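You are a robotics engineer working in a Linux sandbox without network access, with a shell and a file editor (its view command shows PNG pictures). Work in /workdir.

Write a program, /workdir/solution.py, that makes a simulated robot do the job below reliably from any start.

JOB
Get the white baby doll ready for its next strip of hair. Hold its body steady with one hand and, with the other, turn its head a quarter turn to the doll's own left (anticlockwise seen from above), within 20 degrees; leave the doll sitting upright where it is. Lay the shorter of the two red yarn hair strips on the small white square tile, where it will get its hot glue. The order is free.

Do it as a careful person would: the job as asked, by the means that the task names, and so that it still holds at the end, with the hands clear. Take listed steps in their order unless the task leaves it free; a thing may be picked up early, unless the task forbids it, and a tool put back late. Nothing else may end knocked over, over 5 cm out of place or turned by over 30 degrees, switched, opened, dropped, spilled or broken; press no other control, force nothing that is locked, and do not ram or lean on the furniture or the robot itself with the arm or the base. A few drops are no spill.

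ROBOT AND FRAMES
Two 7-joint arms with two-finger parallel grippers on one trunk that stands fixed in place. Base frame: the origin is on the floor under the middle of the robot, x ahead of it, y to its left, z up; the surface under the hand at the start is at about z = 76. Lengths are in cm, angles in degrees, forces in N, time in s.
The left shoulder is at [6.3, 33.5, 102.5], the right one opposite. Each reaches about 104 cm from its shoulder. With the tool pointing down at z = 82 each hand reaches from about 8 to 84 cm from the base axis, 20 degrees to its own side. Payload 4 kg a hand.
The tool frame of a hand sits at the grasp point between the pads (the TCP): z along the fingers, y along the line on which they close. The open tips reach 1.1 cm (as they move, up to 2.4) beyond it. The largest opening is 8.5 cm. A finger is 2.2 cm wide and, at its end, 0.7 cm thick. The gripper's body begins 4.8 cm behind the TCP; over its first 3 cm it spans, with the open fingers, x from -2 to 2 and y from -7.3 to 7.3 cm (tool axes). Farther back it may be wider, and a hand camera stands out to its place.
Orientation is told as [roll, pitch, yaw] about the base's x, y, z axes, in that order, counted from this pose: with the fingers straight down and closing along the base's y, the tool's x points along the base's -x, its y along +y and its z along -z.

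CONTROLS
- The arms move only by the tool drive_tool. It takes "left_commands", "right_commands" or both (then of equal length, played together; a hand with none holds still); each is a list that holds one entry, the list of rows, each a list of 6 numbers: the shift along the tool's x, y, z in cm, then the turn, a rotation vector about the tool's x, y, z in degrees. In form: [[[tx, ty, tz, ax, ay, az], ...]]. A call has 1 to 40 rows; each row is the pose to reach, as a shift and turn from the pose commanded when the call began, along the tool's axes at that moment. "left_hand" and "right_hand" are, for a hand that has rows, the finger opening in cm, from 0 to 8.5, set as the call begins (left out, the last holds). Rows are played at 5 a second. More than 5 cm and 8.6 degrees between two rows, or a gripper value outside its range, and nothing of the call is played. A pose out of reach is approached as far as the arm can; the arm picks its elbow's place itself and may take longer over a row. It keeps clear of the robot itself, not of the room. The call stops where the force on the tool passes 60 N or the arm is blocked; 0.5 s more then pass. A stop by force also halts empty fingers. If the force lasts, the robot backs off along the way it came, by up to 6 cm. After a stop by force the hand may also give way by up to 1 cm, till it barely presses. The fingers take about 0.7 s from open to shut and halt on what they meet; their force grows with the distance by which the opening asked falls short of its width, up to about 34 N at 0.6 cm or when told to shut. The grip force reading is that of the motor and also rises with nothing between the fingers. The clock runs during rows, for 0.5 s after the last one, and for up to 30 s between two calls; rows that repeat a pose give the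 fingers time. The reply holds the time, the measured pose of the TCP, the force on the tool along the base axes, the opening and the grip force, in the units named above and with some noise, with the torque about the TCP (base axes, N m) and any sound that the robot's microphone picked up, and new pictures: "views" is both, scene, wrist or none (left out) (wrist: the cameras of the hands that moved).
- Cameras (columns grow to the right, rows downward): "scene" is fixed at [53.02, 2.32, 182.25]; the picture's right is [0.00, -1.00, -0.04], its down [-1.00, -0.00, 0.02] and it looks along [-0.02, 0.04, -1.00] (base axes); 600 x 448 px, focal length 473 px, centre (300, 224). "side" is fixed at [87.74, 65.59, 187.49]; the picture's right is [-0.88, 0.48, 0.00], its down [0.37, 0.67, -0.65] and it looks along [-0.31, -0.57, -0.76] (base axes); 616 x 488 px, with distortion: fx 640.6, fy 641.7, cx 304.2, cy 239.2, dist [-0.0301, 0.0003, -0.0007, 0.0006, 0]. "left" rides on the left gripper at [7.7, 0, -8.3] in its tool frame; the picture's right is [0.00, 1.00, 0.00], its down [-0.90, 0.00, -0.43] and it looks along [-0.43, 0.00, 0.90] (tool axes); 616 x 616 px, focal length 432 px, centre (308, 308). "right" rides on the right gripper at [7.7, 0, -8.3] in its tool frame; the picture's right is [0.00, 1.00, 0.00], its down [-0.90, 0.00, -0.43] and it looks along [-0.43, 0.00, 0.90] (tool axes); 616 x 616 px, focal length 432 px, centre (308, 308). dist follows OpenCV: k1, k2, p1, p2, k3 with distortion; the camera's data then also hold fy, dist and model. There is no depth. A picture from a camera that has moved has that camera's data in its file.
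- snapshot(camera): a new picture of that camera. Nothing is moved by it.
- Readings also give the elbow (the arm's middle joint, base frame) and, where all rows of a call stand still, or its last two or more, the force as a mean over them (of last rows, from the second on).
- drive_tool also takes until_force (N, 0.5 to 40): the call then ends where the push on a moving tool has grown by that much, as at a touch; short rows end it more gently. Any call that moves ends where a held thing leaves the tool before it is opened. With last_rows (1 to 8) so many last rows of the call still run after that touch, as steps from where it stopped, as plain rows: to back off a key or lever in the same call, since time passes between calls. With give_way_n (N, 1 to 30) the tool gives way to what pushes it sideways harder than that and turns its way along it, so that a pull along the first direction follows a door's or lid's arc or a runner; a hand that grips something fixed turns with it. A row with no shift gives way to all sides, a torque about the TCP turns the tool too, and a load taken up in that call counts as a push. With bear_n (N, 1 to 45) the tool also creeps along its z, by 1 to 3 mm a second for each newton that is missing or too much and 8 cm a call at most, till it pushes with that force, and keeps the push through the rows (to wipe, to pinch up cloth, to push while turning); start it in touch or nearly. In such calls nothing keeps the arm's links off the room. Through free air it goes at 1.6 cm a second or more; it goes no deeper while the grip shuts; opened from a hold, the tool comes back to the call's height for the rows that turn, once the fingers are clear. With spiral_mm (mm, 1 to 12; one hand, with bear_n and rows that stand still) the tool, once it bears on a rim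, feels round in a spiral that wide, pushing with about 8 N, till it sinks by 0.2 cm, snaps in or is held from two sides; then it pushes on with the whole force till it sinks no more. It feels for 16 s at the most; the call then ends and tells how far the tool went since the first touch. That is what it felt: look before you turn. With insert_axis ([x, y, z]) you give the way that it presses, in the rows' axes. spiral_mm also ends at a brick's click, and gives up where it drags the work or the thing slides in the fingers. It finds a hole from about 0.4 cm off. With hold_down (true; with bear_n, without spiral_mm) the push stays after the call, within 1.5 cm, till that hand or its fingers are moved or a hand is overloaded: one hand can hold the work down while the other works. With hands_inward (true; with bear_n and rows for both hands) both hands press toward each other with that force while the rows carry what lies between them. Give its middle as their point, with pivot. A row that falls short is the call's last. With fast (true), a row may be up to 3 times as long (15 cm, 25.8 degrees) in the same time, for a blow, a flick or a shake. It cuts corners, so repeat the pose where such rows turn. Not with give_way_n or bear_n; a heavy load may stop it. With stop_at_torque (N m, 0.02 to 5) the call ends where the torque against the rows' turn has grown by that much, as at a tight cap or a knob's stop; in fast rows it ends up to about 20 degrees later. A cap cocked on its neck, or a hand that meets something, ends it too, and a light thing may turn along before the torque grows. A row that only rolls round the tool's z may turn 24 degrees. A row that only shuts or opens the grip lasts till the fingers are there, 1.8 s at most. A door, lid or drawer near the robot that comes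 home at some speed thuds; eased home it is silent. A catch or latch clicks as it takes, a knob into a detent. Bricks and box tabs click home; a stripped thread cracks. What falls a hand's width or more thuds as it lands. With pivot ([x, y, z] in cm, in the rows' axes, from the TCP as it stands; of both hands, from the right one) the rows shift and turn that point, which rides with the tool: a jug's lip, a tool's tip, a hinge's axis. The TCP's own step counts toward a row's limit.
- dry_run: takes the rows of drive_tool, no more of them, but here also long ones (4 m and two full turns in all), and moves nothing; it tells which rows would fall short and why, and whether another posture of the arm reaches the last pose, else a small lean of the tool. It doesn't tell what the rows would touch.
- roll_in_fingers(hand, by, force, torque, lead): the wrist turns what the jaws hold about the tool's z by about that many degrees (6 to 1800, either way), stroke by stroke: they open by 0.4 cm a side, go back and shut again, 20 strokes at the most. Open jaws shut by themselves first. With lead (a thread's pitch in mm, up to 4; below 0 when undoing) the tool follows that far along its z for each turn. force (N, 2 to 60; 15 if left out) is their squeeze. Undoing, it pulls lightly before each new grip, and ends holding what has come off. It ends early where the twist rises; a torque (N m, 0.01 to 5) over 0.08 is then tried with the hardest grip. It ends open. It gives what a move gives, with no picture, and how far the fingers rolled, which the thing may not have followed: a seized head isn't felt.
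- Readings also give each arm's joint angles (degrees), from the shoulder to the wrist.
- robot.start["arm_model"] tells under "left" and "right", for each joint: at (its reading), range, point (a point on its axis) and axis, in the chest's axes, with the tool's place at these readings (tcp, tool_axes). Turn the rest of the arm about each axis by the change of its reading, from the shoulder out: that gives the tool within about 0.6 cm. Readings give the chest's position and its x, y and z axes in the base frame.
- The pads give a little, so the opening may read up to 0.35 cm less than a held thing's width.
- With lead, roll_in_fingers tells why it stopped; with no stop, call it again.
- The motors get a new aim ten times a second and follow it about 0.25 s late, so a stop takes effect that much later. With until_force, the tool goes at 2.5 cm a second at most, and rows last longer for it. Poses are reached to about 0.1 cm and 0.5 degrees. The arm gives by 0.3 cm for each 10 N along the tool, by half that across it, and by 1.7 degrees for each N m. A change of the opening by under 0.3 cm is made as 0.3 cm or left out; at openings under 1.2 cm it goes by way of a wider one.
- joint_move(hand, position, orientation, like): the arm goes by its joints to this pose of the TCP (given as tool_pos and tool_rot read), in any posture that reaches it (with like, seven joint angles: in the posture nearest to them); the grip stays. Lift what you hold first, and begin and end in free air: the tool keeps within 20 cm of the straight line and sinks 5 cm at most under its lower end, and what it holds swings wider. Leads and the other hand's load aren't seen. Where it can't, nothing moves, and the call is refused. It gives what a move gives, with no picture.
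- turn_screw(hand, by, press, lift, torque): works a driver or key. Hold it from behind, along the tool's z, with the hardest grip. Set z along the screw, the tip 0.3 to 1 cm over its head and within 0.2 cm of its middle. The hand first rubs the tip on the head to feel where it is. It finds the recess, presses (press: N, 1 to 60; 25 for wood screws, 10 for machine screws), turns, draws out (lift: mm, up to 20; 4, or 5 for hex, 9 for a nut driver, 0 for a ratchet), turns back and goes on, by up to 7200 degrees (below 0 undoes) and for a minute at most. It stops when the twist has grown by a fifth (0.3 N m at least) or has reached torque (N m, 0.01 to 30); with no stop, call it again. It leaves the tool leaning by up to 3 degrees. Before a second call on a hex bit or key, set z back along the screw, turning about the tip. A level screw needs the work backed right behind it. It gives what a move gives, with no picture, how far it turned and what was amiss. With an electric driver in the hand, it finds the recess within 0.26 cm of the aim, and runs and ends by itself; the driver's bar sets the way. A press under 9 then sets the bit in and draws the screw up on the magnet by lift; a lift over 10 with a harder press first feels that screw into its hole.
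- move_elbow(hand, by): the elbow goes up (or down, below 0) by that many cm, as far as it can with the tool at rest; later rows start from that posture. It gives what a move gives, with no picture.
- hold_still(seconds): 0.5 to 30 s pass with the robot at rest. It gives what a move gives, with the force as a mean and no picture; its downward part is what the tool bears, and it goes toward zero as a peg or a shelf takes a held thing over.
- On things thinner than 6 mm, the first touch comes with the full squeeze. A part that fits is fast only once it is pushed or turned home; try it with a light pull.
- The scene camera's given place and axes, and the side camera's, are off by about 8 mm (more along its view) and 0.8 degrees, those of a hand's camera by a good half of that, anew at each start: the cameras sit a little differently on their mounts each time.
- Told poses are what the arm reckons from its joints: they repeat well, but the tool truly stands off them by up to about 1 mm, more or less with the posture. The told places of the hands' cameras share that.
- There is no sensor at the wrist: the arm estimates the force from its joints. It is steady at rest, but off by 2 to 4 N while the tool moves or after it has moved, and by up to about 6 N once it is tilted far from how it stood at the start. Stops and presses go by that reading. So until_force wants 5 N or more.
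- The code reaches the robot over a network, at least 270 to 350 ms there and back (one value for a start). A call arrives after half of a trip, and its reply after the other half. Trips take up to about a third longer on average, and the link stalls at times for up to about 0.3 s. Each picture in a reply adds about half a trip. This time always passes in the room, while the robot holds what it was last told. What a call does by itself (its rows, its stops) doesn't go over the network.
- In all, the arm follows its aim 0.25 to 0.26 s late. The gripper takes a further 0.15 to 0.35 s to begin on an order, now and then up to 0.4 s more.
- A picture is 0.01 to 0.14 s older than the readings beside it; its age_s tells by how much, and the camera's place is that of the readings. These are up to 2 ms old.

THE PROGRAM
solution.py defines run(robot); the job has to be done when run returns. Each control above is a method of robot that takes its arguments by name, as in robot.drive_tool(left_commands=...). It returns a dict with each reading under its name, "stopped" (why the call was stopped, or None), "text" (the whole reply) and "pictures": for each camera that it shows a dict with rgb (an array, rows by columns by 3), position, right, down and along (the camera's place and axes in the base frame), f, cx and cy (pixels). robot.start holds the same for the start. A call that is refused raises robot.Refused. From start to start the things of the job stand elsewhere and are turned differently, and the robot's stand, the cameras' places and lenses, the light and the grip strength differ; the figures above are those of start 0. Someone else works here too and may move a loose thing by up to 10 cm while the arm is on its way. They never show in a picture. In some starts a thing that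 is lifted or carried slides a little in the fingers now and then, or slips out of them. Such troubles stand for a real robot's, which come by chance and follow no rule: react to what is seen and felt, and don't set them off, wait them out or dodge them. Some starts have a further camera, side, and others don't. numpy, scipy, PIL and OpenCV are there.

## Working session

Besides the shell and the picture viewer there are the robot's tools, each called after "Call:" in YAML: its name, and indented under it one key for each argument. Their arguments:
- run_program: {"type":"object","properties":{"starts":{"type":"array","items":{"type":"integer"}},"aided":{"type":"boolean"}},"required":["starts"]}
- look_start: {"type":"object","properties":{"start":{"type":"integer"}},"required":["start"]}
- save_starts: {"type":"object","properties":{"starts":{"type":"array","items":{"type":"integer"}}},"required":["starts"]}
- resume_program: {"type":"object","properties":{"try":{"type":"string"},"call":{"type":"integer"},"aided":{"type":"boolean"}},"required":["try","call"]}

Start 0 reads:
clock: 0.0
left_tool_pos: [34.15, 15.78, 119.33]
left_tool_rot: [0.0, 0.0, 0.0]
left_wrist_force: [0.0, 0.0, 0.0]
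left_moment: [0.0, 0.0, 0.0]
left_finger_gap: 8.53
left_grasp_force: 0.1
left_joint angles: [31.9, 2.8, 0.7, 76.6, 0.0, 100.6, 148.8]
left_elbow: [8.09, 32.39, 144.49]
right_tool_pos: [39.95, -22.92, 111.8]
right_tool_rot: [0.1, 0.0, -0.2]
right_wrist_force: [0.0, 0.0, 0.0]
right_moment: [0.0, 0.0, 0.0]
right_finger_gap: 8.53
right_grasp_force: 0.1
right_joint angles: [-30.0, 10.9, -56.4, 86.2, 9.0, 87.6, 153.6]
right_elbow: [12.01, -37.4, 143.9]
chest position: [0.01, 0.01, 102.47]
chest axes: [[1.0, 0.0, 0.0], [0.0, 1.0, 0.0], [0.0, 0.0, 1.0]]
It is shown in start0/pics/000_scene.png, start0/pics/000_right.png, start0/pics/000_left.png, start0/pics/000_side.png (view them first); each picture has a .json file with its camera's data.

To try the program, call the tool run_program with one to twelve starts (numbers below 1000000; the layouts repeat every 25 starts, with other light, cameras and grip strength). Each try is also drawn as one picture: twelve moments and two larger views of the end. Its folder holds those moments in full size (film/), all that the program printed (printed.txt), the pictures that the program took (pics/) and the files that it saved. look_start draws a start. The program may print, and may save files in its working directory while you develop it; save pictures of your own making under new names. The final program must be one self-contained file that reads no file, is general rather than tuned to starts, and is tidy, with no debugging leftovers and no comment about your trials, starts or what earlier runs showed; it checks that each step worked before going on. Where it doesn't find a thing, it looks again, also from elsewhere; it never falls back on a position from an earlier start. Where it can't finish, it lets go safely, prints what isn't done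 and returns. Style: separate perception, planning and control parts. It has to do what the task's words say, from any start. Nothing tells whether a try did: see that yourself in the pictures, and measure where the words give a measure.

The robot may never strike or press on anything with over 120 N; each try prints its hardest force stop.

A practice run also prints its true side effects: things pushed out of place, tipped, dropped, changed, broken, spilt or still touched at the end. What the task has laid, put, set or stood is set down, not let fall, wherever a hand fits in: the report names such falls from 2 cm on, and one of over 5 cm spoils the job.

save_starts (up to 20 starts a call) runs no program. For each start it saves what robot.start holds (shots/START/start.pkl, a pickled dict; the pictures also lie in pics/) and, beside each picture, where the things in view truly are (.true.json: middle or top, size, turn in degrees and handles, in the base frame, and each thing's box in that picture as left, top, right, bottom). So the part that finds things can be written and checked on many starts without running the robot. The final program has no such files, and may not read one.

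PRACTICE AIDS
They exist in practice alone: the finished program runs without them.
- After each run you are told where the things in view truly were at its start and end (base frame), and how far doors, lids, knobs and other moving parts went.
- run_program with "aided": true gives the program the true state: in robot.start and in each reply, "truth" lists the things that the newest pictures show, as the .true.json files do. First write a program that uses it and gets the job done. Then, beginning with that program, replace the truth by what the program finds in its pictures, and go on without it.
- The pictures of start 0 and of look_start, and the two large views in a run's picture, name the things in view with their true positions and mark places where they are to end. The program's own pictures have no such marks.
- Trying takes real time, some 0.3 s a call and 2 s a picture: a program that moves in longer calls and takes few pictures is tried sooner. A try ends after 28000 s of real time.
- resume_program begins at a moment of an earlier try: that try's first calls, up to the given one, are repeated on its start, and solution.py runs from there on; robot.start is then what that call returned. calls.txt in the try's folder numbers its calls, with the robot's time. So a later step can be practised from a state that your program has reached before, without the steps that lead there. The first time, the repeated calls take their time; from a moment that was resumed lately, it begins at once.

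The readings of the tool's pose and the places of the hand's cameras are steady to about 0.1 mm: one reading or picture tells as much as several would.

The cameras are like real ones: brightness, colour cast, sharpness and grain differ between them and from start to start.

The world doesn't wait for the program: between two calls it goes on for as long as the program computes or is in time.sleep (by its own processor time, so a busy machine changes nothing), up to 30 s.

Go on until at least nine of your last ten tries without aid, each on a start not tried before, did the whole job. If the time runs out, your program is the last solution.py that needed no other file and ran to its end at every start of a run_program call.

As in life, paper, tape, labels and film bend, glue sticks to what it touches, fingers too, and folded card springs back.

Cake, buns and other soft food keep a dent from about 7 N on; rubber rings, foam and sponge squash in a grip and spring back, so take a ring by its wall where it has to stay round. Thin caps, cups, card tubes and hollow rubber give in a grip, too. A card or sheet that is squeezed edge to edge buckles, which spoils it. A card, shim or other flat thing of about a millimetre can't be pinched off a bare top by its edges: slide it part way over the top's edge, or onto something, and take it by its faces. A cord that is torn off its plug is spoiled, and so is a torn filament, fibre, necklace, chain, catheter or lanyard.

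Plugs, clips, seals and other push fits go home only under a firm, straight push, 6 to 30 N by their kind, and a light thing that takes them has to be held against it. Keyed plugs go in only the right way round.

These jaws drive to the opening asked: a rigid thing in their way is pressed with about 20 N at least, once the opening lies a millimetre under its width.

```bash
cd /workdir; ls -laR . | head -50; cat start0/pics/*.json; nproc; free -g; python3 -V
```

```text
.:
total 16
drwxr-xr-x  4 agent agent 4096 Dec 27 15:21 .
drwxr-xr-x 22 root  root  4096 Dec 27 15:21 ..
drwxr-xr-x  2 agent agent 4096 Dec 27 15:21 pics
drwxr-xr-x  3 agent agent 4096 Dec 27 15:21 start0

./pics:
total 8
drwxr-xr-x 2 agent agent 4096 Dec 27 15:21 .
drwxr-xr-x 4 agent agent 4096 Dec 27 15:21 ..

./start0:
total 12
drwxr-xr-x 3 agent agent 4096 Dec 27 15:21 .
drwxr-xr-x 4 agent agent 4096 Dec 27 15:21 ..
drwxr-xr-x 2 agent agent 4096 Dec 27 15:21 pics

./start0/pics:
total 1856
drwxr-xr-x 2 agent agent   4096 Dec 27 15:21 .
drwxr-xr-x 3 agent agent   4096 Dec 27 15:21 ..
-rw-r--r-- 1 agent agent    195 Jan  1  1970 000_left.json
-rw-r--r-- 1 agent agent 570404 Jan  1  1970 000_left.png
-rw-r--r-- 1 agent agent    192 Jan  1  1970 000_right.json
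-rw-r--r-- 1 agent agent 481192 Jan  1  1970 000_right.png
-rw-r--r-- 1 agent agent    196 Jan  1  1970 000_scene.json
-rw-r--r-- 1 agent agent 389595 Jan  1  1970 000_scene.png
-rw-r--r-- 1 agent agent    273 Jan  1  1970 000_side.json
-rw-r--r-- 1 agent agent 422154 Jan  1  1970 000_side.png
{"position": [26.46, 15.75, 127.58], "right": [-0.0003, 1.0, -0.0003], "down": [0.9025, 0.0003, 0.4307], "along": [0.4307, -0.0001, -0.9025], "f": 432.2, "cx": 308.0, "cy": 308.0, "age_s": 0.027}{"position": [32.25, -22.81, 120.15], "right": [0.0026, 1.0, 0.0012], "down": [0.9022, -0.0029, 0.4314], "along": [0.4314, -0.0, -0.9022], "f": 432.2, "cx": 308.0, "cy": 308.0, "age_s": 0.041}{"position": [53.02, 2.32, 182.25], "right": [0.0, -0.9993, -0.0372], "down": [-0.9998, -0.0007, 0.0196], "along": [-0.0196, 0.0372, -0.9991], "f": 472.9, "cx": 300.0, "cy": 224.0, "age_s": 0.018}{"position": [87.74, 65.59, 187.49], "right": [-0.8763, 0.4818, 0.0], "down": [0.368, 0.6693, -0.6455], "along": [-0.311, -0.5656, -0.7638], "f": 640.6, "cx": 304.2, "cy": 239.2, "fy": 641.7, "dist": [-0.0301, 0.0003, -0.0007, 0.0006, 0], "model": "radial", "age_s": 0.043}2
               total        used        free      shared  buff/cache   available
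Mem:               3           0           3           0           0           3
Swap:              0           0           0
Python 3.13.15
```

View /workdir/start0/pics/000_scene.png

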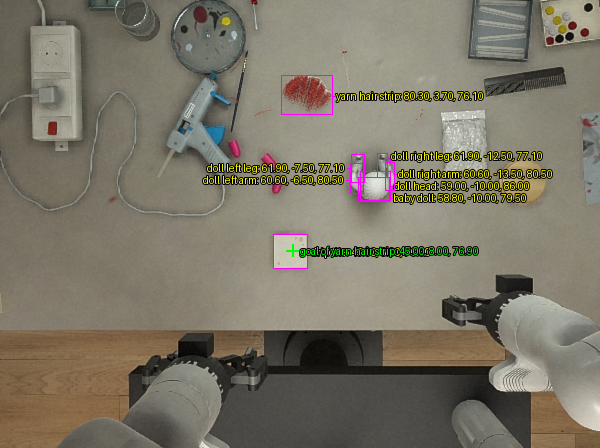

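View /workdir/start0/pics/000_right.png

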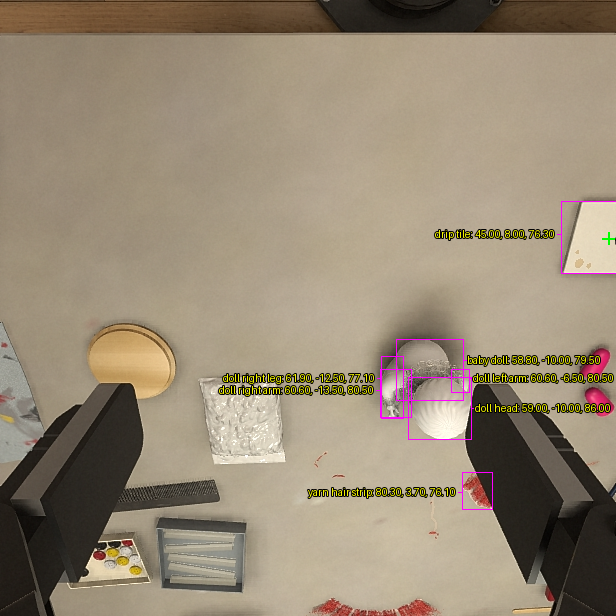

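View /workdir/start0/pics/000_left.png

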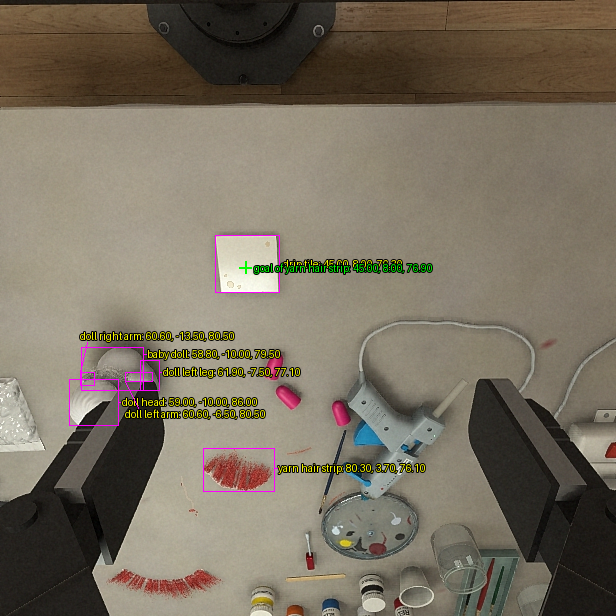

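View /workdir/start0/pics/000_side.png

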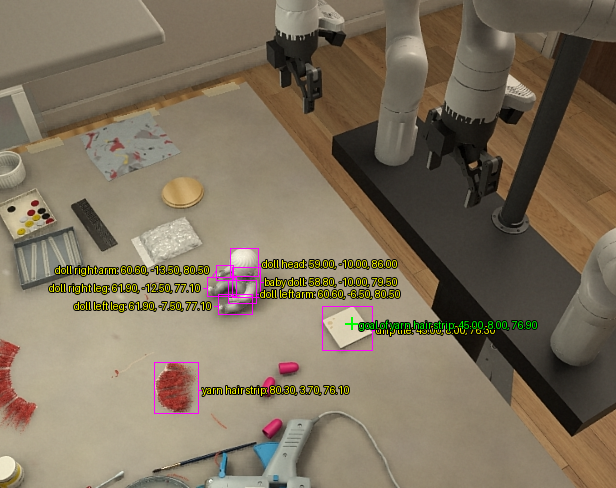

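Call:
save_starts:
  starts: [0,1,2,3,4,5,6,7,8,9,10,11,12,13,14,15,16,17,18,19]

```text
shots/0: start.pkl, pics/000_scene.true.json, pics/000_right.true.json, pics/000_left.true.json, pics/000_side.true.json
shots/1: start.pkl, pics/000_scene.true.json, pics/000_right.true.json, pics/000_left.true.json, pics/000_side.true.json
shots/2: start.pkl, pics/000_scene.true.json, pics/000_right.true.json, pics/000_left.true.json, pics/000_side.true.json
shots/3: start.pkl, pics/000_scene.true.json, pics/000_right.true.json, pics/000_left.true.json, pics/000_side.true.json
shots/4: start.pkl, pics/000_scene.true.json, pics/000_right.true.json, pics/000_left.true.json, pics/000_side.true.json
shots/5: start.pkl, pics/000_scene.true.json, pics/000_right.true.json, pics/000_left.true.json, pics/000_side.true.json
shots/6: start.pkl, pics/000_scene.true.json, pics/000_right.true.json, pics/000_left.true.json, pics/000_side.true.json
shots/7: start.pkl, pics/000_scene.true.json, pics/000_right.true.json, pics/000_left.true.json, pics/000_side.true.json
shots/8: start.pkl, pics/000_scene.true.json, pics/000_right.true.json, pics/000_left.true.json, pics/000_side.true.json
shots/9: start.pkl, pics/000_scene.true.json, pics/000_right.true.json, pics/000_left.true.json, pics/000_side.true.json
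shots/10: start.pkl, pics/000_scene.true.json, pics/000_right.true.json, pics/000_left.true.json, pics/000_side.true.json
shots/11: start.pkl, pics/000_scene.true.json, pics/000_right.true.json, pics/000_left.true.json, pics/000_side.true.json
shots/12: start.pkl, pics/000_scene.true.json, pics/000_right.true.json, pics/000_left.true.json, pics/000_side.true.json
shots/13: start.pkl, pics/000_scene.true.json, pics/000_right.true.json, pics/000_left.true.json, pics/000_side.true.json
shots/14: start.pkl, pics/000_scene.true.json, pics/000_right.true.json, pics/000_left.true.json, pics/000_side.true.json
shots/15: start.pkl, pics/000_scene.true.json, pics/000_right.true.json, pics/000_left.true.json, pics/000_side.true.json
shots/16: start.pkl, pics/000_scene.true.json, pics/000_right.true.json, pics/000_left.true.json, pics/000_side.true.json
shots/17: start.pkl, pics/000_scene.true.json, pics/000_right.true.json, pics/000_left.true.json, pics/000_side.true.json
shots/18: start.pkl, pics/000_scene.true.json, pics/000_right.true.json, pics/000_left.true.json, pics/000_side.true.json
shots/19: start.pkl, pics/000_scene.true.json, pics/000_right.true.json, pics/000_left.true.json, pics/000_side.true.json
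```

```bash
cd /workdir; ls -R shots/0 shots/1; cat shots/0/pics/000_scene.true.json; echo; cat shots/0/pics/000_left.true.json; python3 -c "
import pickle
d=pickle.load(open('shots/0/start.pkl','rb'))
for k,v in d.items():
    if k=='pictures':
        for c,p in v.items(): print(c,{a:(b if a!='rgb' else b.shape) for a,b in p.items()})
    else: print(k,':',v)
"; pip list 2>/dev/null
```

```text
shots/0:
pics
start.pkl

shots/0/pics:
000_left.json
000_left.png
000_left.true.json
000_right.json
000_right.png
000_right.true.json
000_scene.json
000_scene.png
000_scene.true.json
000_side.json
000_side.png
000_side.true.json

shots/1:
pics
start.pkl

shots/1/pics:
000_left.json
000_left.png
000_left.true.json
000_right.json
000_right.png
000_right.true.json
000_scene.json
000_scene.png
000_scene.true.json
000_side.json
000_side.png
000_side.true.json
{"time_s": 0.0, "things": [{"name": "baby doll", "centre": [58.8, -10.0, 79.5], "size": [6.2, 5.7, 7.1], "yaw": -90.0, "tilt": 0, "foot_top_z": [76.0, 83.1], "box": [358, 177, 389, 201]}, {"name": "doll head", "centre": [59.0, -10.0, 86.0], "handles": [[59.0, -10.0, 86.0]], "moves": "turns", "axis": [0.0, 0.0, 1.0], "pivot": [59.0, -10.0, 76.0], "now": -0.0, "shut_open": [0.0, 90.0], "box": [360, 171, 390, 200]}, {"name": "yarn hair strip", "centre": [80.3, 3.7, 76.1], "corners": [[84.0, 6.7, 76.1], [79.2, 9.2, 76.1], [76.4, 1.8, 76.1], [80.2, -1.7, 76.1]], "top_z": 76.1, "own_corners": [[79.2, 9.2, 76.1], [77.0, 0.7, 76.1], [83.5, 1.0, 76.1], [84.0, 6.7, 76.1]], "lies_open": 1.0, "box": [281, 75, 332, 114]}, {"name": "drip tile", "centre": [45.0, 8.0, 76.3], "size": [7.5, 7.5, 0.6], "yaw": -90.0, "tilt": 0, "foot_top_z": [76.0, 76.6], "box": [273, 234, 307, 268]}, {"name": "doll right arm", "centre": [60.6, -13.5, 80.5], "handles":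 [[62.2, -13.7, 80.1]], "moves": "turns", "axis": [0.0, -1.0, 0.0], "pivot": [58.8, -12.6, 81.4], "now": -0.0, "shut_open": [0.0, 60.0], "box": [385, 162, 394, 190]}, {"name": "doll left arm", "centre": [60.6, -6.5, 80.5], "handles": [[62.2, -6.3, 80.1]], "moves": "turns", "axis": [0.0, -1.0, 0.0], "pivot": [58.8, -7.3, 81.4], "now": -0.0, "shut_open": [0.0, 60.0], "box": [350, 163, 363, 193]}, {"name": "doll right leg", "centre": [61.9, -12.5, 77.1], "handles": [[64.2, -12.7, 77.0]], "moves": "turns", "axis": [0.0, 1.0, 0.0], "pivot": [59.6, -11.8, 77.3], "now": -0.0, "shut_open": [0.0, 80.0], "box": [377, 153, 387, 177]}, {"name": "doll left leg", "centre": [61.9, -7.5, 77.1], "handles": [[64.2, -7.3, 77.0]], "moves": "turns", "axis": [0.0, 1.0, 0.0], "pivot": [59.6, -8.2, 77.3], "now": -0.0, "shut_open": [0.0, 80.0], "box": [351, 154, 364, 182]}]}
{"time_s": 0.0, "things": [{"name": "baby doll", "centre": [58.8, -10.0, 79.5], "size": [6.2, 5.7, 7.1], "yaw": -90.0, "tilt": 0, "foot_top_z": [76.0, 83.1], "box": [81, 347, 143, 390]}, {"name": "doll head", "centre": [59.0, -10.0, 86.0], "handles": [[59.0, -10.0, 86.0]], "moves": "turns", "axis": [0.0, 0.0, 1.0], "pivot": [59.0, -10.0, 76.0], "now": -0.0, "shut_open": [0.0, 90.0], "box": [69, 379, 118, 425]}, {"name": "yarn hair strip", "centre": [80.3, 3.7, 76.1], "corners": [[84.0, 6.7, 76.1], [79.2, 9.2, 76.1], [76.4, 1.8, 76.1], [80.2, -1.7, 76.1]], "top_z": 76.1, "own_corners": [[79.2, 9.2, 76.1], [77.0, 0.7, 76.1], [83.5, 1.0, 76.1], [84.0, 6.7, 76.1]], "lies_open": 1.0, "box": [203, 448, 274, 491]}, {"name": "drip tile", "centre": [45.0, 8.0, 76.3], "size": [7.5, 7.5, 0.6], "yaw": -90.0, "tilt": 0, "foot_top_z": [76.0, 76.6], "box": [215, 235, 279, 292]}, {"name": "doll right arm", "centre": [60.6, -13.5, 80.5], "handles":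 [[62.2, -13.7, 80.1]], "moves": "turns", "axis": [0.0, -1.0, 0.0], "pivot": [58.8, -12.6, 81.4], "now": -0.0, "shut_open": [0.0, 60.0], "box": [80, 372, 94, 385]}, {"name": "doll left arm", "centre": [60.6, -6.5, 80.5], "handles": [[62.2, -6.3, 80.1]], "moves": "turns", "axis": [0.0, -1.0, 0.0], "pivot": [58.8, -7.3, 81.4], "now": -0.0, "shut_open": [0.0, 60.0], "box": [125, 372, 152, 381]}, {"name": "doll right leg", "centre": [61.9, -12.5, 77.1], "handles": [[64.2, -12.7, 77.0]], "moves": "turns", "axis": [0.0, 1.0, 0.0], "pivot": [59.6, -11.8, 77.3], "now": -0.0, "shut_open": [0.0, 80.0]}, {"name": "doll left leg", "centre": [61.9, -7.5, 77.1], "handles": [[64.2, -7.3, 77.0]], "moves": "turns", "axis": [0.0, 1.0, 0.0], "pivot": [59.6, -8.2, 77.3], "now": -0.0, "shut_open": [0.0, 80.0], "box": [140, 360, 159, 390]}]}stopped : None
text : clock: 0.0
left_tool_pos: [34.15, 15.78, 119.33]
left_tool_rot: [0.0, 0.0, 0.0]
left_wrist_force: [0.0, 0.0, 0.0]
left_moment: [0.0, 0.0, 0.0]
left_finger_gap: 8.53
left_grasp_force: 0.1
left_joint angles: [31.9, 2.8, 0.7, 76.6, 0.0, 100.6, 148.8]
left_elbow: [8.09, 32.39, 144.49]
right_tool_pos: [39.95, -22.92, 111.8]
right_tool_rot: [0.1, 0.0, -0.2]
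right_wrist_force: [0.0, 0.0, 0.0]
right_moment: [0.0, 0.0, 0.0]
right_finger_gap: 8.53
right_grasp_force: 0.1
right_joint angles: [-30.0, 10.9, -56.4, 86.2, 9.0, 87.6, 153.6]
right_elbow: [12.01, -37.4, 143.9]
chest position: [0.01, 0.01, 102.47]
chest axes: [[1.0, 0.0, 0.0], [0.0, 1.0, 0.0], [0.0, 0.0, 1.0]]
clock : 0.0
left_tool_pos : [34.15, 15.78, 119.33]
left_tool_rot : [0.0, 0.0, 0.0]
left_wrist_force : [0.0, 0.0, 0.0]
left_moment : [0.0, 0.0, 0.0]
left_finger_gap : 8.53
left_grasp_force : 0.1
left_joint angles : [31.9, 2.8, 0.7, 76.6, 0.0, 100.6, 148.8]
left_elbow : [8.09, 32.39, 144.49]
right_tool_pos : [39.95, -22.92, 111.8]
right_tool_rot : [0.1, 0.0, -0.2]
right_wrist_force : [0.0, 0.0, 0.0]
right_moment : [0.0, 0.0, 0.0]
right_finger_gap : 8.53
right_grasp_force : 0.1
right_joint angles : [-30.0, 10.9, -56.4, 86.2, 9.0, 87.6, 153.6]
right_elbow : [12.01, -37.4, 143.9]
chest position : [0.01, 0.01, 102.47]
chest axes : [[1.0, 0.0, 0.0], [0.0, 1.0, 0.0], [0.0, 0.0, 1.0]]
scene {'position': array([ 53.02,   2.32, 182.25]), 'right': array([ 0.    , -0.9993, -0.0372]), 'down': array([-9.998e-01, -7.000e-04,  1.960e-02]), 'along': array([-0.0196,  0.0372, -0.9991]), 'f': 472.9, 'cx': 300.0, 'cy': 224.0, 'age_s': 0.018, 'rgb': (448, 600, 3)}
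right {'position': array([ 32.25, -22.81, 120.15]), 'right': array([0.0026, 1.    , 0.0012]), 'down': array([ 0.9022, -0.0029,  0.4314]), 'along': array([ 0.4314, -0.    , -0.9022]), 'f': 432.2, 'cx': 308.0, 'cy': 308.0, 'age_s': 0.041, 'rgb': (616, 616, 3)}
left {'position': array([ 26.46,  15.75, 127.58]), 'right': array([-3.e-04,  1.e+00, -3.e-04]), 'down': array([9.025e-01, 3.000e-04, 4.307e-01]), 'along': array([ 4.307e-01, -1.000e-04, -9.025e-01]), 'f': 432.2, 'cx': 308.0, 'cy': 308.0, 'age_s': 0.027, 'rgb': (616, 616, 3)}
side {'position': array([ 87.74,  65.59, 187.49]), 'right': array([-0.8763,  0.4818,  0.    ]), 'down': array([ 0.368 ,  0.6693, -0.6455]), 'along': array([-0.311 , -0.5656, -0.7638]), 'f': 640.6, 'cx': 304.2, 'cy': 239.2, 'fy': 641.7, 'dist': array([-0.0301,  0.0003, -0.0007,  0.0006,  0.    ]), 'model': 'radial', 'age_s': 0.043, 'rgb': (488, 616, 3)}
arm_model : {'left': {'at': [31.87, 2.84, 0.71, 76.58, -0.05, 100.59, 148.82], 'range': [[-175.0, 175.0], [-126.0, 126.0], [-175.0, 175.0], [2.0, 145.0], [-175.0, 175.0], [-117.0, 117.0], [-175.0, 175.0]], 'point': [[6.0, 33.0, -12.84], [6.28, 33.46, 0.0], [7.5, 33.45, 21.01], [8.06, 32.35, 42.02], [25.26, 21.2, 45.85], [34.16, 15.8, 47.8], [34.15, 15.78, 31.05]], 'axis': [[0.0, 0.0, -1.0], [0.528, 0.8492, 0.0], [0.042, -0.0261, 0.9988], [0.5175, 0.8557, 0.0006], [0.8411, -0.5088, 0.1837], [0.5176, 0.8556, -0.0002], [-0.0001, -0.0002, -1.0]], 'slides': [False, False, False, False, False, False, False], 'tcp': [34.15, 15.78, 16.85], 'tool_axes': [[-1.0, -0.0001, 0.0001], [-0.0001, 1.0, -0.0002], [-0.0001, -0.0002, -1.0]]}, 'right': {'at': [-30.03, 10.9, -56.36, 86.23, 9.01, 87.64, 153.63], 'range': [[-175.0, 175.0], [-126.0, 126.0], [-175.0, 175.0], [2.0, 145.0], [-175.0, 175.0], [-117.0, 117.0], [-175.0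, 175.0]], 'point': [[6.0, -33.0, -12.84], [5.73, -33.47, 0.0], [8.86, -36.01, 20.66], [12.03, -37.43, 41.42], [30.44, -27.67, 40.68], [39.93, -22.98, 40.26], [39.93, -22.94, 23.51]], 'axis': [[0.0, 0.0, 1.0], [0.5004, 0.8658, 0.0], [-0.1638, 0.0947, -0.9819], [-0.4306, 0.8887, 0.1575], [-0.8964, -0.4414, 0.0401], [-0.4417, 0.8972, 0.0009], [-0.0006, -0.0013, 1.0]], 'slides': [False, False, False, False, False, False, False], 'tcp': [39.94, -22.92, 9.31], 'tool_axes': [[-1.0, 0.0028, -0.0005], [0.0028, 1.0, 0.0013], [0.0006, 0.0013, -1.0]]}}
```

Call:
save_starts:
  starts: [20,21,22,23,24,25,26,27,28,29,30,31,32,33,34,35,36,37,38,39]

```text
shots/20: start.pkl, pics/000_scene.true.json, pics/000_right.true.json, pics/000_left.true.json, pics/000_side.true.json
shots/21: start.pkl, pics/000_scene.true.json, pics/000_right.true.json, pics/000_left.true.json, pics/000_side.true.json
shots/22: start.pkl, pics/000_scene.true.json, pics/000_right.true.json, pics/000_left.true.json, pics/000_side.true.json
shots/23: start.pkl, pics/000_scene.true.json, pics/000_right.true.json, pics/000_left.true.json, pics/000_side.true.json
shots/24: start.pkl, pics/000_scene.true.json, pics/000_right.true.json, pics/000_left.true.json, pics/000_side.true.json
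shots/25: start.pkl, pics/000_scene.true.json, pics/000_right.true.json, pics/000_left.true.json, pics/000_side.true.json
shots/26: start.pkl, pics/000_scene.true.json, pics/000_right.true.json, pics/000_left.true.json, pics/000_side.true.json
shots/27: start.pkl, pics/000_scene.true.json, pics/000_right.true.json, pics/000_left.true.json, pics/000_side.true.json
shots/28: start.pkl, pics/000_scene.true.json, pics/000_right.true.json, pics/000_left.true.json, pics/000_side.true.json
shots/29: start.pkl, pics/000_scene.true.json, pics/000_right.true.json, pics/000_left.true.json, pics/000_side.true.json
shots/30: start.pkl, pics/000_scene.true.json, pics/000_right.true.json, pics/000_left.true.json, pics/000_side.true.json
shots/31: start.pkl, pics/000_scene.true.json, pics/000_right.true.json, pics/000_left.true.json, pics/000_side.true.json
shots/32: start.pkl, pics/000_scene.true.json, pics/000_right.true.json, pics/000_left.true.json, pics/000_side.true.json
shots/33: start.pkl, pics/000_scene.true.json, pics/000_right.true.json, pics/000_left.true.json, pics/000_side.true.json
shots/34: start.pkl, pics/000_scene.true.json, pics/000_right.true.json, pics/000_left.true.json, pics/000_side.true.json
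shots/35: start.pkl, pics/000_scene.true.json, pics/000_right.true.json, pics/000_left.true.json, pics/000_side.true.json
shots/36: start.pkl, pics/000_scene.true.json, pics/000_right.true.json, pics/000_left.true.json, pics/000_side.true.json
shots/37: start.pkl, pics/000_scene.true.json, pics/000_right.true.json, pics/000_left.true.json, pics/000_side.true.json
shots/38: start.pkl, pics/000_scene.true.json, pics/000_right.true.json, pics/000_left.true.json, pics/000_side.true.json
shots/39: start.pkl, pics/000_scene.true.json, pics/000_right.true.json, pics/000_left.true.json, pics/000_side.true.json
```

```bash
cd /workdir; cat > tab.py <<'E'
import pickle,json,glob,os,numpy as np
for s in sorted(int(x) for x in os.listdir('shots')):
    d=pickle.load(open(f'shots/{s}/start.pkl','rb'))
    T={}
    for f in glob.glob(f'shots/{s}/pics/*.true.json'):
        for t in json.load(open(f))['things']: T[t['name']]=t
    b=T.get('baby doll',{});h=T.get('doll head',{});y=T.get('yarn hair strip',{});t=T.get('drip tile',{})
    print(s,'side' if 'side' in d['pictures'] else '    ','doll',b.get('centre'),b.get('size'),b.get('yaw'),'head',h.get('centre'),h.get('now'),'strip',y.get('centre'),'tile',t.get('centre'),t.get('size'),t.get('yaw'), [k for k in T if not k.startswith('doll') and k not in('baby doll','yarn hair strip','drip tile')])
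    print('      ',d['left_tool_pos'],d['right_tool_pos'],d['chest position'],d['pictures']['scene']['position'])
E
python3 tab.py
```

```text
0 side doll [58.8, -10.0, 79.5] [6.2, 5.7, 7.1] -90.0 head [59.0, -10.0, 86.0] -0.0 strip [80.3, 3.7, 76.1] tile [45.0, 8.0, 76.3] [7.5, 7.5, 0.6] -90.0 []
       [34.15, 15.78, 119.33] [39.95, -22.92, 111.8] [0.01, 0.01, 102.47] [ 53.02   2.32 182.25]
1 side doll [58.8, -10.0, 79.5] [6.2, 5.7, 7.1] -90.0 head [59.0, -10.0, 86.0] -0.0 strip [80.3, 3.7, 76.1] tile [45.0, 8.0, 76.3] [7.5, 7.5, 0.6] -90.0 []
       [35.59, 12.42, 118.44] [32.26, -19.36, 119.05] [0.01, 0.0, 102.47] [ 32.83  -2.82 180.62]
2 side doll [53.8, -10.0, 79.5] [6.2, 5.7, 7.1] -90.0 head [54.0, -10.0, 86.0] -0.0 strip [75.3, 3.7, 76.1] tile [40.0, 8.0, 76.3] [7.5, 7.5, 0.6] -90.0 ['moss bag', 'display base']
       [35.61, 12.15, 117.64] [42.24, -18.19, 109.04] [-0.01, 0.01, 102.49] [ 59.08  13.02 179.67]
3 side doll [58.8, -20.0, 79.5] [6.2, 5.7, 7.1] -90.0 head [59.0, -20.0, 86.0] -0.0 strip [80.3, -6.4, 76.1] tile [45.0, -2.0, 76.3] [7.5, 7.5, 0.6] -90.0 ['silicone finger cap', 'glue gun trigger', 'glue gun switch', 'loaded glue stick', 'hot glue gun']
       [45.29, 8.03, 109.02] [32.55, -18.72, 118.78] [-0.0, -0.0, 102.47] [ 43.67 -20.42 180.32]
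4 side doll [58.8, -15.0, 79.5] [6.2, 5.7, 7.1] -90.0 head [59.0, -15.0, 86.0] -0.0 strip [80.3, -1.4, 76.1] tile [45.0, 3.0, 76.3] [7.5, 7.5, 0.6] -90.0 ['silicone finger cap', 'glue gun trigger', 'glue gun switch', 'loaded glue stick']
       [44.02, 13.04, 111.96] [32.99, -18.2, 121.77] [-0.01, 0.01, 102.48] [ 73.91  16.12 176.1 ]
5 side doll [53.8, -10.0, 79.5] [6.2, 5.7, 7.1] -90.0 head [54.0, -10.0, 86.0] -0.0 strip [75.3, 3.6, 76.1] tile [40.0, 8.0, 76.3] [7.5, 7.5, 0.6] -90.0 ['moss bag', 'display base', 'silicone finger cap']
       [35.5, 12.46, 115.83] [40.2, -22.4, 111.77] [0.01, -0.0, 102.47] [ 58.66 -24.56 179.34]
6 side doll [53.8, -5.0, 79.5] [6.2, 5.7, 7.1] -90.0 head [54.0, -5.0, 86.0] -0.0 strip [75.3, 8.6, 76.1] tile [40.0, 13.0, 76.3] [7.5, 7.5, 0.6] -90.0 ['silicone finger cap', 'moss bag']
       [40.19, 22.38, 115.13] [41.73, -19.27, 115.27] [0.01, -0.0, 102.49] [ 52.64  17.65 180.57]
7 side doll [63.8, 0.0, 79.5] [6.2, 5.7, 7.1] -90.0 head [64.0, 0.0, 86.0] -0.0 strip [85.3, 13.6, 76.1] tile [50.0, 18.0, 76.3] [7.5, 7.5, 0.6] -90.0 []
       [33.05, 17.99, 118.92] [36.26, -10.06, 116.2] [-0.01, -0.0, 102.47] [ 58.04  11.78 182.31]
8 side doll [53.8, -10.0, 79.5] [6.2, 5.7, 7.1] -90.0 head [54.0, -10.0, 86.0] -0.0 strip [75.3, 3.6, 76.1] tile [40.0, 8.0, 76.3] [7.5, 7.5, 0.6] -90.0 ['silicone finger cap', 'glue gun trigger', 'glue gun switch', 'hot glue gun', 'yarn end', 'loaded glue stick']
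       [44.59, 11.12, 111.15] [33.59, -16.91, 120.48] [-0.0, 0.01, 102.47] [ 37.17   2.54 181.76]
9 side doll [58.8, -15.0, 79.5] [6.2, 5.7, 7.1] -90.0 head [59.0, -15.0, 86.0] -0.0 strip [80.3, -1.3, 76.1] tile [45.0, 3.0, 76.3] [7.5, 7.5, 0.6] -90.0 ['silicone finger cap', 'glue gun trigger', 'glue gun switch', 'loaded glue stick', 'hot glue gun']
       [43.88, 13.81, 109.02] [40.22, -22.45, 113.7] [-0.01, 0.01, 102.47] [ 36.3  -22.47 178.58]
10 side doll [58.8, -15.0, 79.5] [6.2, 5.7, 7.1] -90.0 head [59.0, -15.0, 86.0] -0.0 strip [80.3, -1.4, 76.1] tile [45.0, 3.0, 76.3] [7.5, 7.5, 0.6] -90.0 []
       [35.53, 12.32, 115.44] [33.32, -17.49, 118.88] [0.01, -0.0, 102.47] [ 6.0240e+01 -9.0000e-02  1.8114e+02]
11 side doll [58.8, -15.0, 79.5] [6.2, 5.7, 7.1] -90.0 head [59.0, -15.0, 86.0] -0.0 strip [80.3, -1.4, 76.1] tile [45.0, 3.0, 76.3] [7.5, 7.5, 0.6] -90.0 []
       [36.34, 9.89, 118.07] [31.82, -20.0, 120.11] [-0.01, 0.02, 102.48] [ 53.76  26.83 175.43]
12 side doll [53.8, -10.0, 79.5] [6.2, 5.7, 7.1] -90.0 head [54.0, -10.0, 86.0] -0.0 strip [75.3, 3.6, 76.1] tile [40.0, 8.0, 76.3] [7.5, 7.5, 0.6] -90.0 []
       [36.34, 9.79, 118.1] [34.5, -15.0, 116.52] [0.0, -0.01, 102.48] [ 61.69  18.46 178.02]
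13 side doll [53.8, -15.0, 79.5] [6.2, 5.7, 7.1] -90.0 head [54.0, -15.0, 86.0] -0.0 strip [75.3, -1.4, 76.1] tile [40.0, 3.0, 76.3] [7.5, 7.5, 0.6] -90.0 ['silicone finger cap']
       [37.19, 5.89, 114.26] [33.05, -17.96, 121.49] [-0.0, 0.01, 102.48] [ 57.63  10.13 179.53]
14 side doll [53.8, -20.0, 79.5] [6.2, 5.7, 7.1] -90.0 head [54.0, -20.0, 86.0] -0.0 strip [75.3, -6.4, 76.1] tile [40.0, -2.0, 76.3] [7.5, 7.5, 0.6] -90.0 ['silicone finger cap', 'glue gun trigger', 'glue gun switch', 'hot glue gun', 'yarn end', 'glue gun stand', 'loaded glue stick']
       [54.23, 3.94, 109.01] [38.55, -25.1, 112.3] [0.01, 0.02, 102.47] [ 12.98  -8.99 175.04]
15 side doll [58.8, 0.0, 79.5] [6.2, 5.7, 7.1] -90.0 head [59.0, 0.0, 86.0] -0.0 strip [80.3, 13.6, 76.1] tile [45.0, 18.0, 76.3] [7.5, 7.5, 0.6] -90.0 ['silicone finger cap']
       [42.24, 18.13, 115.03] [36.57, -8.82, 118.79] [-0.0, 0.01, 102.49] [ 75.04  41.89 209.25]
16 side doll [53.8, -10.0, 79.5] [6.2, 5.7, 7.1] -90.0 head [54.0, -10.0, 86.0] -0.0 strip [75.3, 3.6, 76.1] tile [40.0, 8.0, 76.3] [7.5, 7.5, 0.6] -90.0 ['silicone finger cap', 'glue gun switch', 'glue gun trigger', 'loaded glue stick', 'hot glue gun']
       [41.85, 19.07, 113.47] [34.85, -14.24, 120.76] [-0.01, -0.01, 102.48] [ 25.96  11.57 179.01]
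17 side doll [58.8, -15.0, 79.5] [6.2, 5.7, 7.1] -90.0 head [59.0, -15.0, 86.0] -0.0 strip [80.3, -1.4, 76.1] tile [45.0, 3.0, 76.3] [7.5, 7.5, 0.6] -90.0 ['silicone finger cap']
       [44.98, 9.56, 112.85] [37.97, -25.95, 116.33] [0.0, -0.01, 102.47] [ 19.15 -12.72 176.11]
18 side doll [58.8, 0.0, 79.5] [6.2, 5.7, 7.1] -90.0 head [59.0, 0.0, 86.0] -0.0 strip [80.3, 13.6, 76.1] tile [45.0, 18.0, 76.3] [7.5, 7.5, 0.6] -90.0 ['silicone finger cap']
       [41.11, 20.66, 113.59] [35.16, -13.29, 118.29] [0.0, 0.01, 102.49] [ 59.74   4.58 182.4 ]
19 side doll [53.8, -10.0, 79.5] [6.2, 5.7, 7.1] -90.0 head [54.0, -10.0, 86.0] -0.0 strip [75.3, 3.6, 76.1] tile [40.0, 8.0, 76.3] [7.5, 7.5, 0.6] -90.0 ['silicone finger cap']
       [36.09, 10.48, 114.4] [33.1, -17.92, 118.49] [0.01, 0.0, 102.47] [ 54.29  -5.88 181.88]
20 side doll [58.8, -5.0, 79.5] [6.2, 5.7, 7.1] -90.0 head [59.0, -5.0, 86.0] -0.0 strip [80.3, 8.6, 76.1] tile [45.0, 13.0, 76.3] [7.5, 7.5, 0.6] -90.0 []
       [32.67, 18.66, 119.61] [35.54, -12.27, 116.09] [-0.0, 0.0, 102.49] [ 56.68   4.45 181.96]
21 side doll [53.8, 0.0, 79.5] [6.2, 5.7, 7.1] -90.0 head [54.0, 0.0, 86.0] -0.0 strip [75.3, 13.6, 76.1] tile [40.0, 18.0, 76.3] [7.5, 7.5, 0.6] -90.0 ['silicone finger cap']
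       [40.34, 22.05, 113.83] [36.26, -10.12, 114.77] [0.02, -0.0, 102.49] [ 60.33  10.35 181.03]
22 side doll [58.8, -10.0, 79.5] [6.2, 5.7, 7.1] -90.0 head [59.0, -10.0, 86.0] -0.0 strip [80.3, 3.6, 76.1] tile [45.0, 8.0, 76.3] [7.5, 7.5, 0.6] -90.0 ['silicone finger cap', 'glue gun trigger']
       [43.09, 15.99, 111.28] [39.41, -23.72, 114.2] [-0.01, 0.01, 102.5] [1.7170e+01 9.0000e-02 1.7555e+02]
23 side doll [58.8, -5.0, 79.5] [6.2, 5.7, 7.1] -90.0 head [59.0, -5.0, 86.0] -0.0 strip [80.3, 8.6, 76.1] tile [45.0, 13.0, 76.3] [7.5, 7.5, 0.6] -90.0 []
       [34.99, 13.89, 116.82] [35.14, -13.41, 115.39] [0.02, 0.01, 102.48] [ 59.93   1.22 181.91]
24 side doll [53.8, -5.0, 79.5] [6.2, 5.7, 7.1] -90.0 head [54.0, -5.0, 86.0] -0.0 strip [75.3, 8.6, 76.1] tile [40.0, 13.0, 76.3] [7.5, 7.5, 0.6] -90.0 ['silicone finger cap', 'moss bag']
       [40.92, 20.91, 114.96] [42.66, -17.12, 114.26] [0.0, 0.02, 102.48] [ 36.88   5.76 181.9 ]
25 side doll [58.8, -10.0, 79.5] [6.2, 5.7, 7.1] -90.0 head [59.0, -10.0, 86.0] -0.0 strip [80.3, 3.6, 76.1] tile [45.0, 8.0, 76.3] [7.5, 7.5, 0.6] -90.0 []
       [35.08, 13.74, 119.0] [33.56, -16.98, 120.02] [-0.0, 0.02, 102.48] [ 59.3   -1.33 181.7 ]
26 side doll [58.8, -10.0, 79.5] [6.2, 5.7, 7.1] -90.0 head [59.0, -10.0, 86.0] -0.0 strip [80.3, 3.6, 76.1] tile [45.0, 8.0, 76.3] [7.5, 7.5, 0.6] -90.0 []
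       [34.99, 13.8, 120.21] [42.51, -17.49, 115.12] [-0.01, 0.01, 102.47] [ 51.79 -12.48 181.51]
27 side doll [53.8, -10.0, 79.5] [6.2, 5.7, 7.1] -90.0 head [54.0, -10.0, 86.0] -0.0 strip [75.3, 3.6, 76.1] tile [40.0, 8.0, 76.3] [7.5, 7.5, 0.6] -90.0 ['silicone finger cap', 'glue gun trigger', 'glue gun switch']
       [42.83, 16.77, 114.18] [34.8, -14.21, 120.63] [0.0, -0.01, 102.49] [ 55.19   0.91 181.  ]
28 side doll [58.8, -20.0, 79.5] [6.2, 5.7, 7.1] -90.0 head [59.0, -20.0, 86.0] -0.0 strip [80.3, -6.3, 76.1] tile [45.0, -2.0, 76.3] [7.5, 7.5, 0.6] -90.0 ['silicone finger cap']
       [45.83, 3.66, 115.53] [32.03, -19.69, 119.13] [0.01, -0.01, 102.49] [ 57.41 -21.04 180.69]
29 side doll [58.8, -15.0, 79.5] [6.2, 5.7, 7.1] -90.0 head [59.0, -15.0, 86.0] -0.0 strip [80.3, -1.4, 76.1] tile [45.0, 3.0, 76.3] [7.5, 7.5, 0.6] -90.0 ['silicone finger cap', 'glue gun trigger', 'glue gun switch']
       [44.98, 9.55, 111.37] [40.06, -22.6, 116.76] [-0.0, -0.02, 102.48] [ 57.56  -1.73 181.65]
30 side doll [53.8, -10.0, 79.5] [6.2, 5.7, 7.1] -90.0 head [54.0, -10.0, 86.0] -0.0 strip [75.3, 3.6, 76.1] tile [40.0, 8.0, 76.3] [7.5, 7.5, 0.6] -90.0 []
       [34.49, 15.02, 120.67] [41.51, -19.81, 114.92] [0.0, 0.01, 102.48] [ 54.19 -14.9  180.87]
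31 side doll [53.8, -5.0, 79.5] [6.2, 5.7, 7.1] -90.0 head [54.0, -5.0, 86.0] -0.0 strip [75.3, 8.6, 76.1] tile [40.0, 13.0, 76.3] [7.5, 7.5, 0.6] -90.0 []
       [34.5, 14.94, 120.27] [34.89, -14.03, 117.91] [0.01, -0.02, 102.47] [ 44.93  -6.16 182.18]
32 side doll [63.8, 0.0, 79.5] [6.2, 5.7, 7.1] -90.0 head [64.0, 0.0, 86.0] -0.0 strip [85.3, 13.6, 76.1] tile [50.0, 18.0, 76.3] [7.5, 7.5, 0.6] -90.0 ['display base']
       [38.73, 24.83, 119.36] [43.66, -14.31, 111.29] [-0.01, -0.01, 102.48] [ 76.67  32.59 212.5 ]
33 side doll [53.8, -10.0, 79.5] [6.2, 5.7, 7.1] -90.0 head [54.0, -10.0, 86.0] -0.0 strip [75.3, 3.7, 76.1] tile [40.0, 8.0, 76.3] [7.5, 7.5, 0.6] -90.0 ['silicone finger cap', 'moss bag', 'glue gun trigger', 'glue gun switch', 'display base', 'loaded glue stick']
       [42.89, 16.49, 112.38] [40.02, -22.65, 111.83] [-0.01, 0.01, 102.47] [5.2080e+01 1.1000e-01 1.8207e+02]
34 side doll [58.8, -15.0, 79.5] [6.2, 5.7, 7.1] -90.0 head [59.0, -15.0, 86.0] -0.0 strip [80.3, -1.3, 76.1] tile [45.0, 3.0, 76.3] [7.5, 7.5, 0.6] -90.0 []
       [36.12, 10.55, 115.68] [40.89, -21.18, 111.33] [0.0, -0.0, 102.48] [ 58.25  -8.33 181.53]
35 side doll [58.8, -15.0, 79.5] [6.2, 5.7, 7.1] -90.0 head [59.0, -15.0, 86.0] -0.0 strip [80.3, -1.4, 76.1] tile [45.0, 3.0, 76.3] [7.5, 7.5, 0.6] -90.0 ['silicone finger cap', 'glue gun trigger', 'glue gun switch', 'loaded glue stick', 'hot glue gun']
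       [44.06, 13.05, 109.05] [40.94, -20.88, 112.34] [-0.01, -0.02, 102.49] [ 43.14 -15.58 180.67]
36 side doll [58.8, -15.0, 79.5] [6.2, 5.7, 7.1] -90.0 head [59.0, -15.0, 86.0] -0.0 strip [80.3, -1.4, 76.1] tile [45.0, 3.0, 76.3] [7.5, 7.5, 0.6] -90.0 ['silicone finger cap']
       [43.43, 14.95, 113.24] [40.12, -22.5, 118.01] [0.0, 0.01, 102.48] [ 48.07 -12.01 181.37]
37 side doll [53.8, -10.0, 79.5] [6.2, 5.7, 7.1] -90.0 head [54.0, -10.0, 86.0] -0.0 strip [75.3, 3.6, 76.1] tile [40.0, 8.0, 76.3] [7.5, 7.5, 0.6] -90.0 ['silicone finger cap', 'glue gun trigger', 'glue gun switch', 'hot glue gun', 'loaded glue stick', 'yarn end']
       [43.55, 14.78, 108.94] [40.76, -21.36, 115.52] [-0.0, -0.01, 102.49] [ 40.02 -21.28 215.93]
38 side doll [53.8, -15.0, 79.5] [6.2, 5.7, 7.1] -90.0 head [54.0, -15.0, 86.0] -0.0 strip [75.3, -1.4, 76.1] tile [40.0, 3.0, 76.3] [7.5, 7.5, 0.6] -90.0 ['silicone finger cap', 'glue gun trigger', 'glue gun switch', 'hot glue gun', 'yarn end', 'loaded glue stick']
       [45.41, 6.99, 112.61] [38.78, -24.86, 118.55] [0.01, 0.02, 102.48] [ 39.9  -23.64 180.97]
39 side doll [53.8, -20.0, 79.5] [6.2, 5.7, 7.1] -90.0 head [54.0, -20.0, 86.0] -0.0 strip [75.3, -6.3, 76.1] tile [40.0, -2.0, 76.3] [7.5, 7.5, 0.6] -90.0 ['silicone finger cap', 'moss bag', 'display base', 'glue gun trigger', 'glue gun switch']
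       [45.82, 3.77, 114.86] [41.39, -35.26, 112.49] [-0.0, -0.0, 102.47] [ 42.98 -10.45 182.52]
```

```bash
cd /workdir; cat > mont.py <<'E'
import pickle,sys,numpy as np,cv2
def load(s): return pickle.load(open(f'shots/{s}/start.pkl','rb'))
if __name__=='__main__':
    cam=sys.argv[1]; ss=list(map(int,sys.argv[3:])); ims=[]
    for s in ss:
        im=load(s)['pictures'][cam]['rgb'][...,::-1].copy()
        im=cv2.resize(im,(600,448) if cam in('scene','side') else (500,500))
        cv2.putText(im,str(s),(5,20),0,0.7,(0,255,255),2); ims.append(im)
    while len(ims)%3: ims.append(ims[0]*0)
    cv2.imwrite(sys.argv[2],np.vstack([np.hstack(ims[i:i+3]) for i in range(0,len(ims),3)]))
E
mkdir -p v; python3 mont.py scene v/a.png 1 2 3 4 5 7 14 15 22; python3 mont.py left v/b.png 1 2 3 4 5 7 14 15 22
```

```text
(no output)
```

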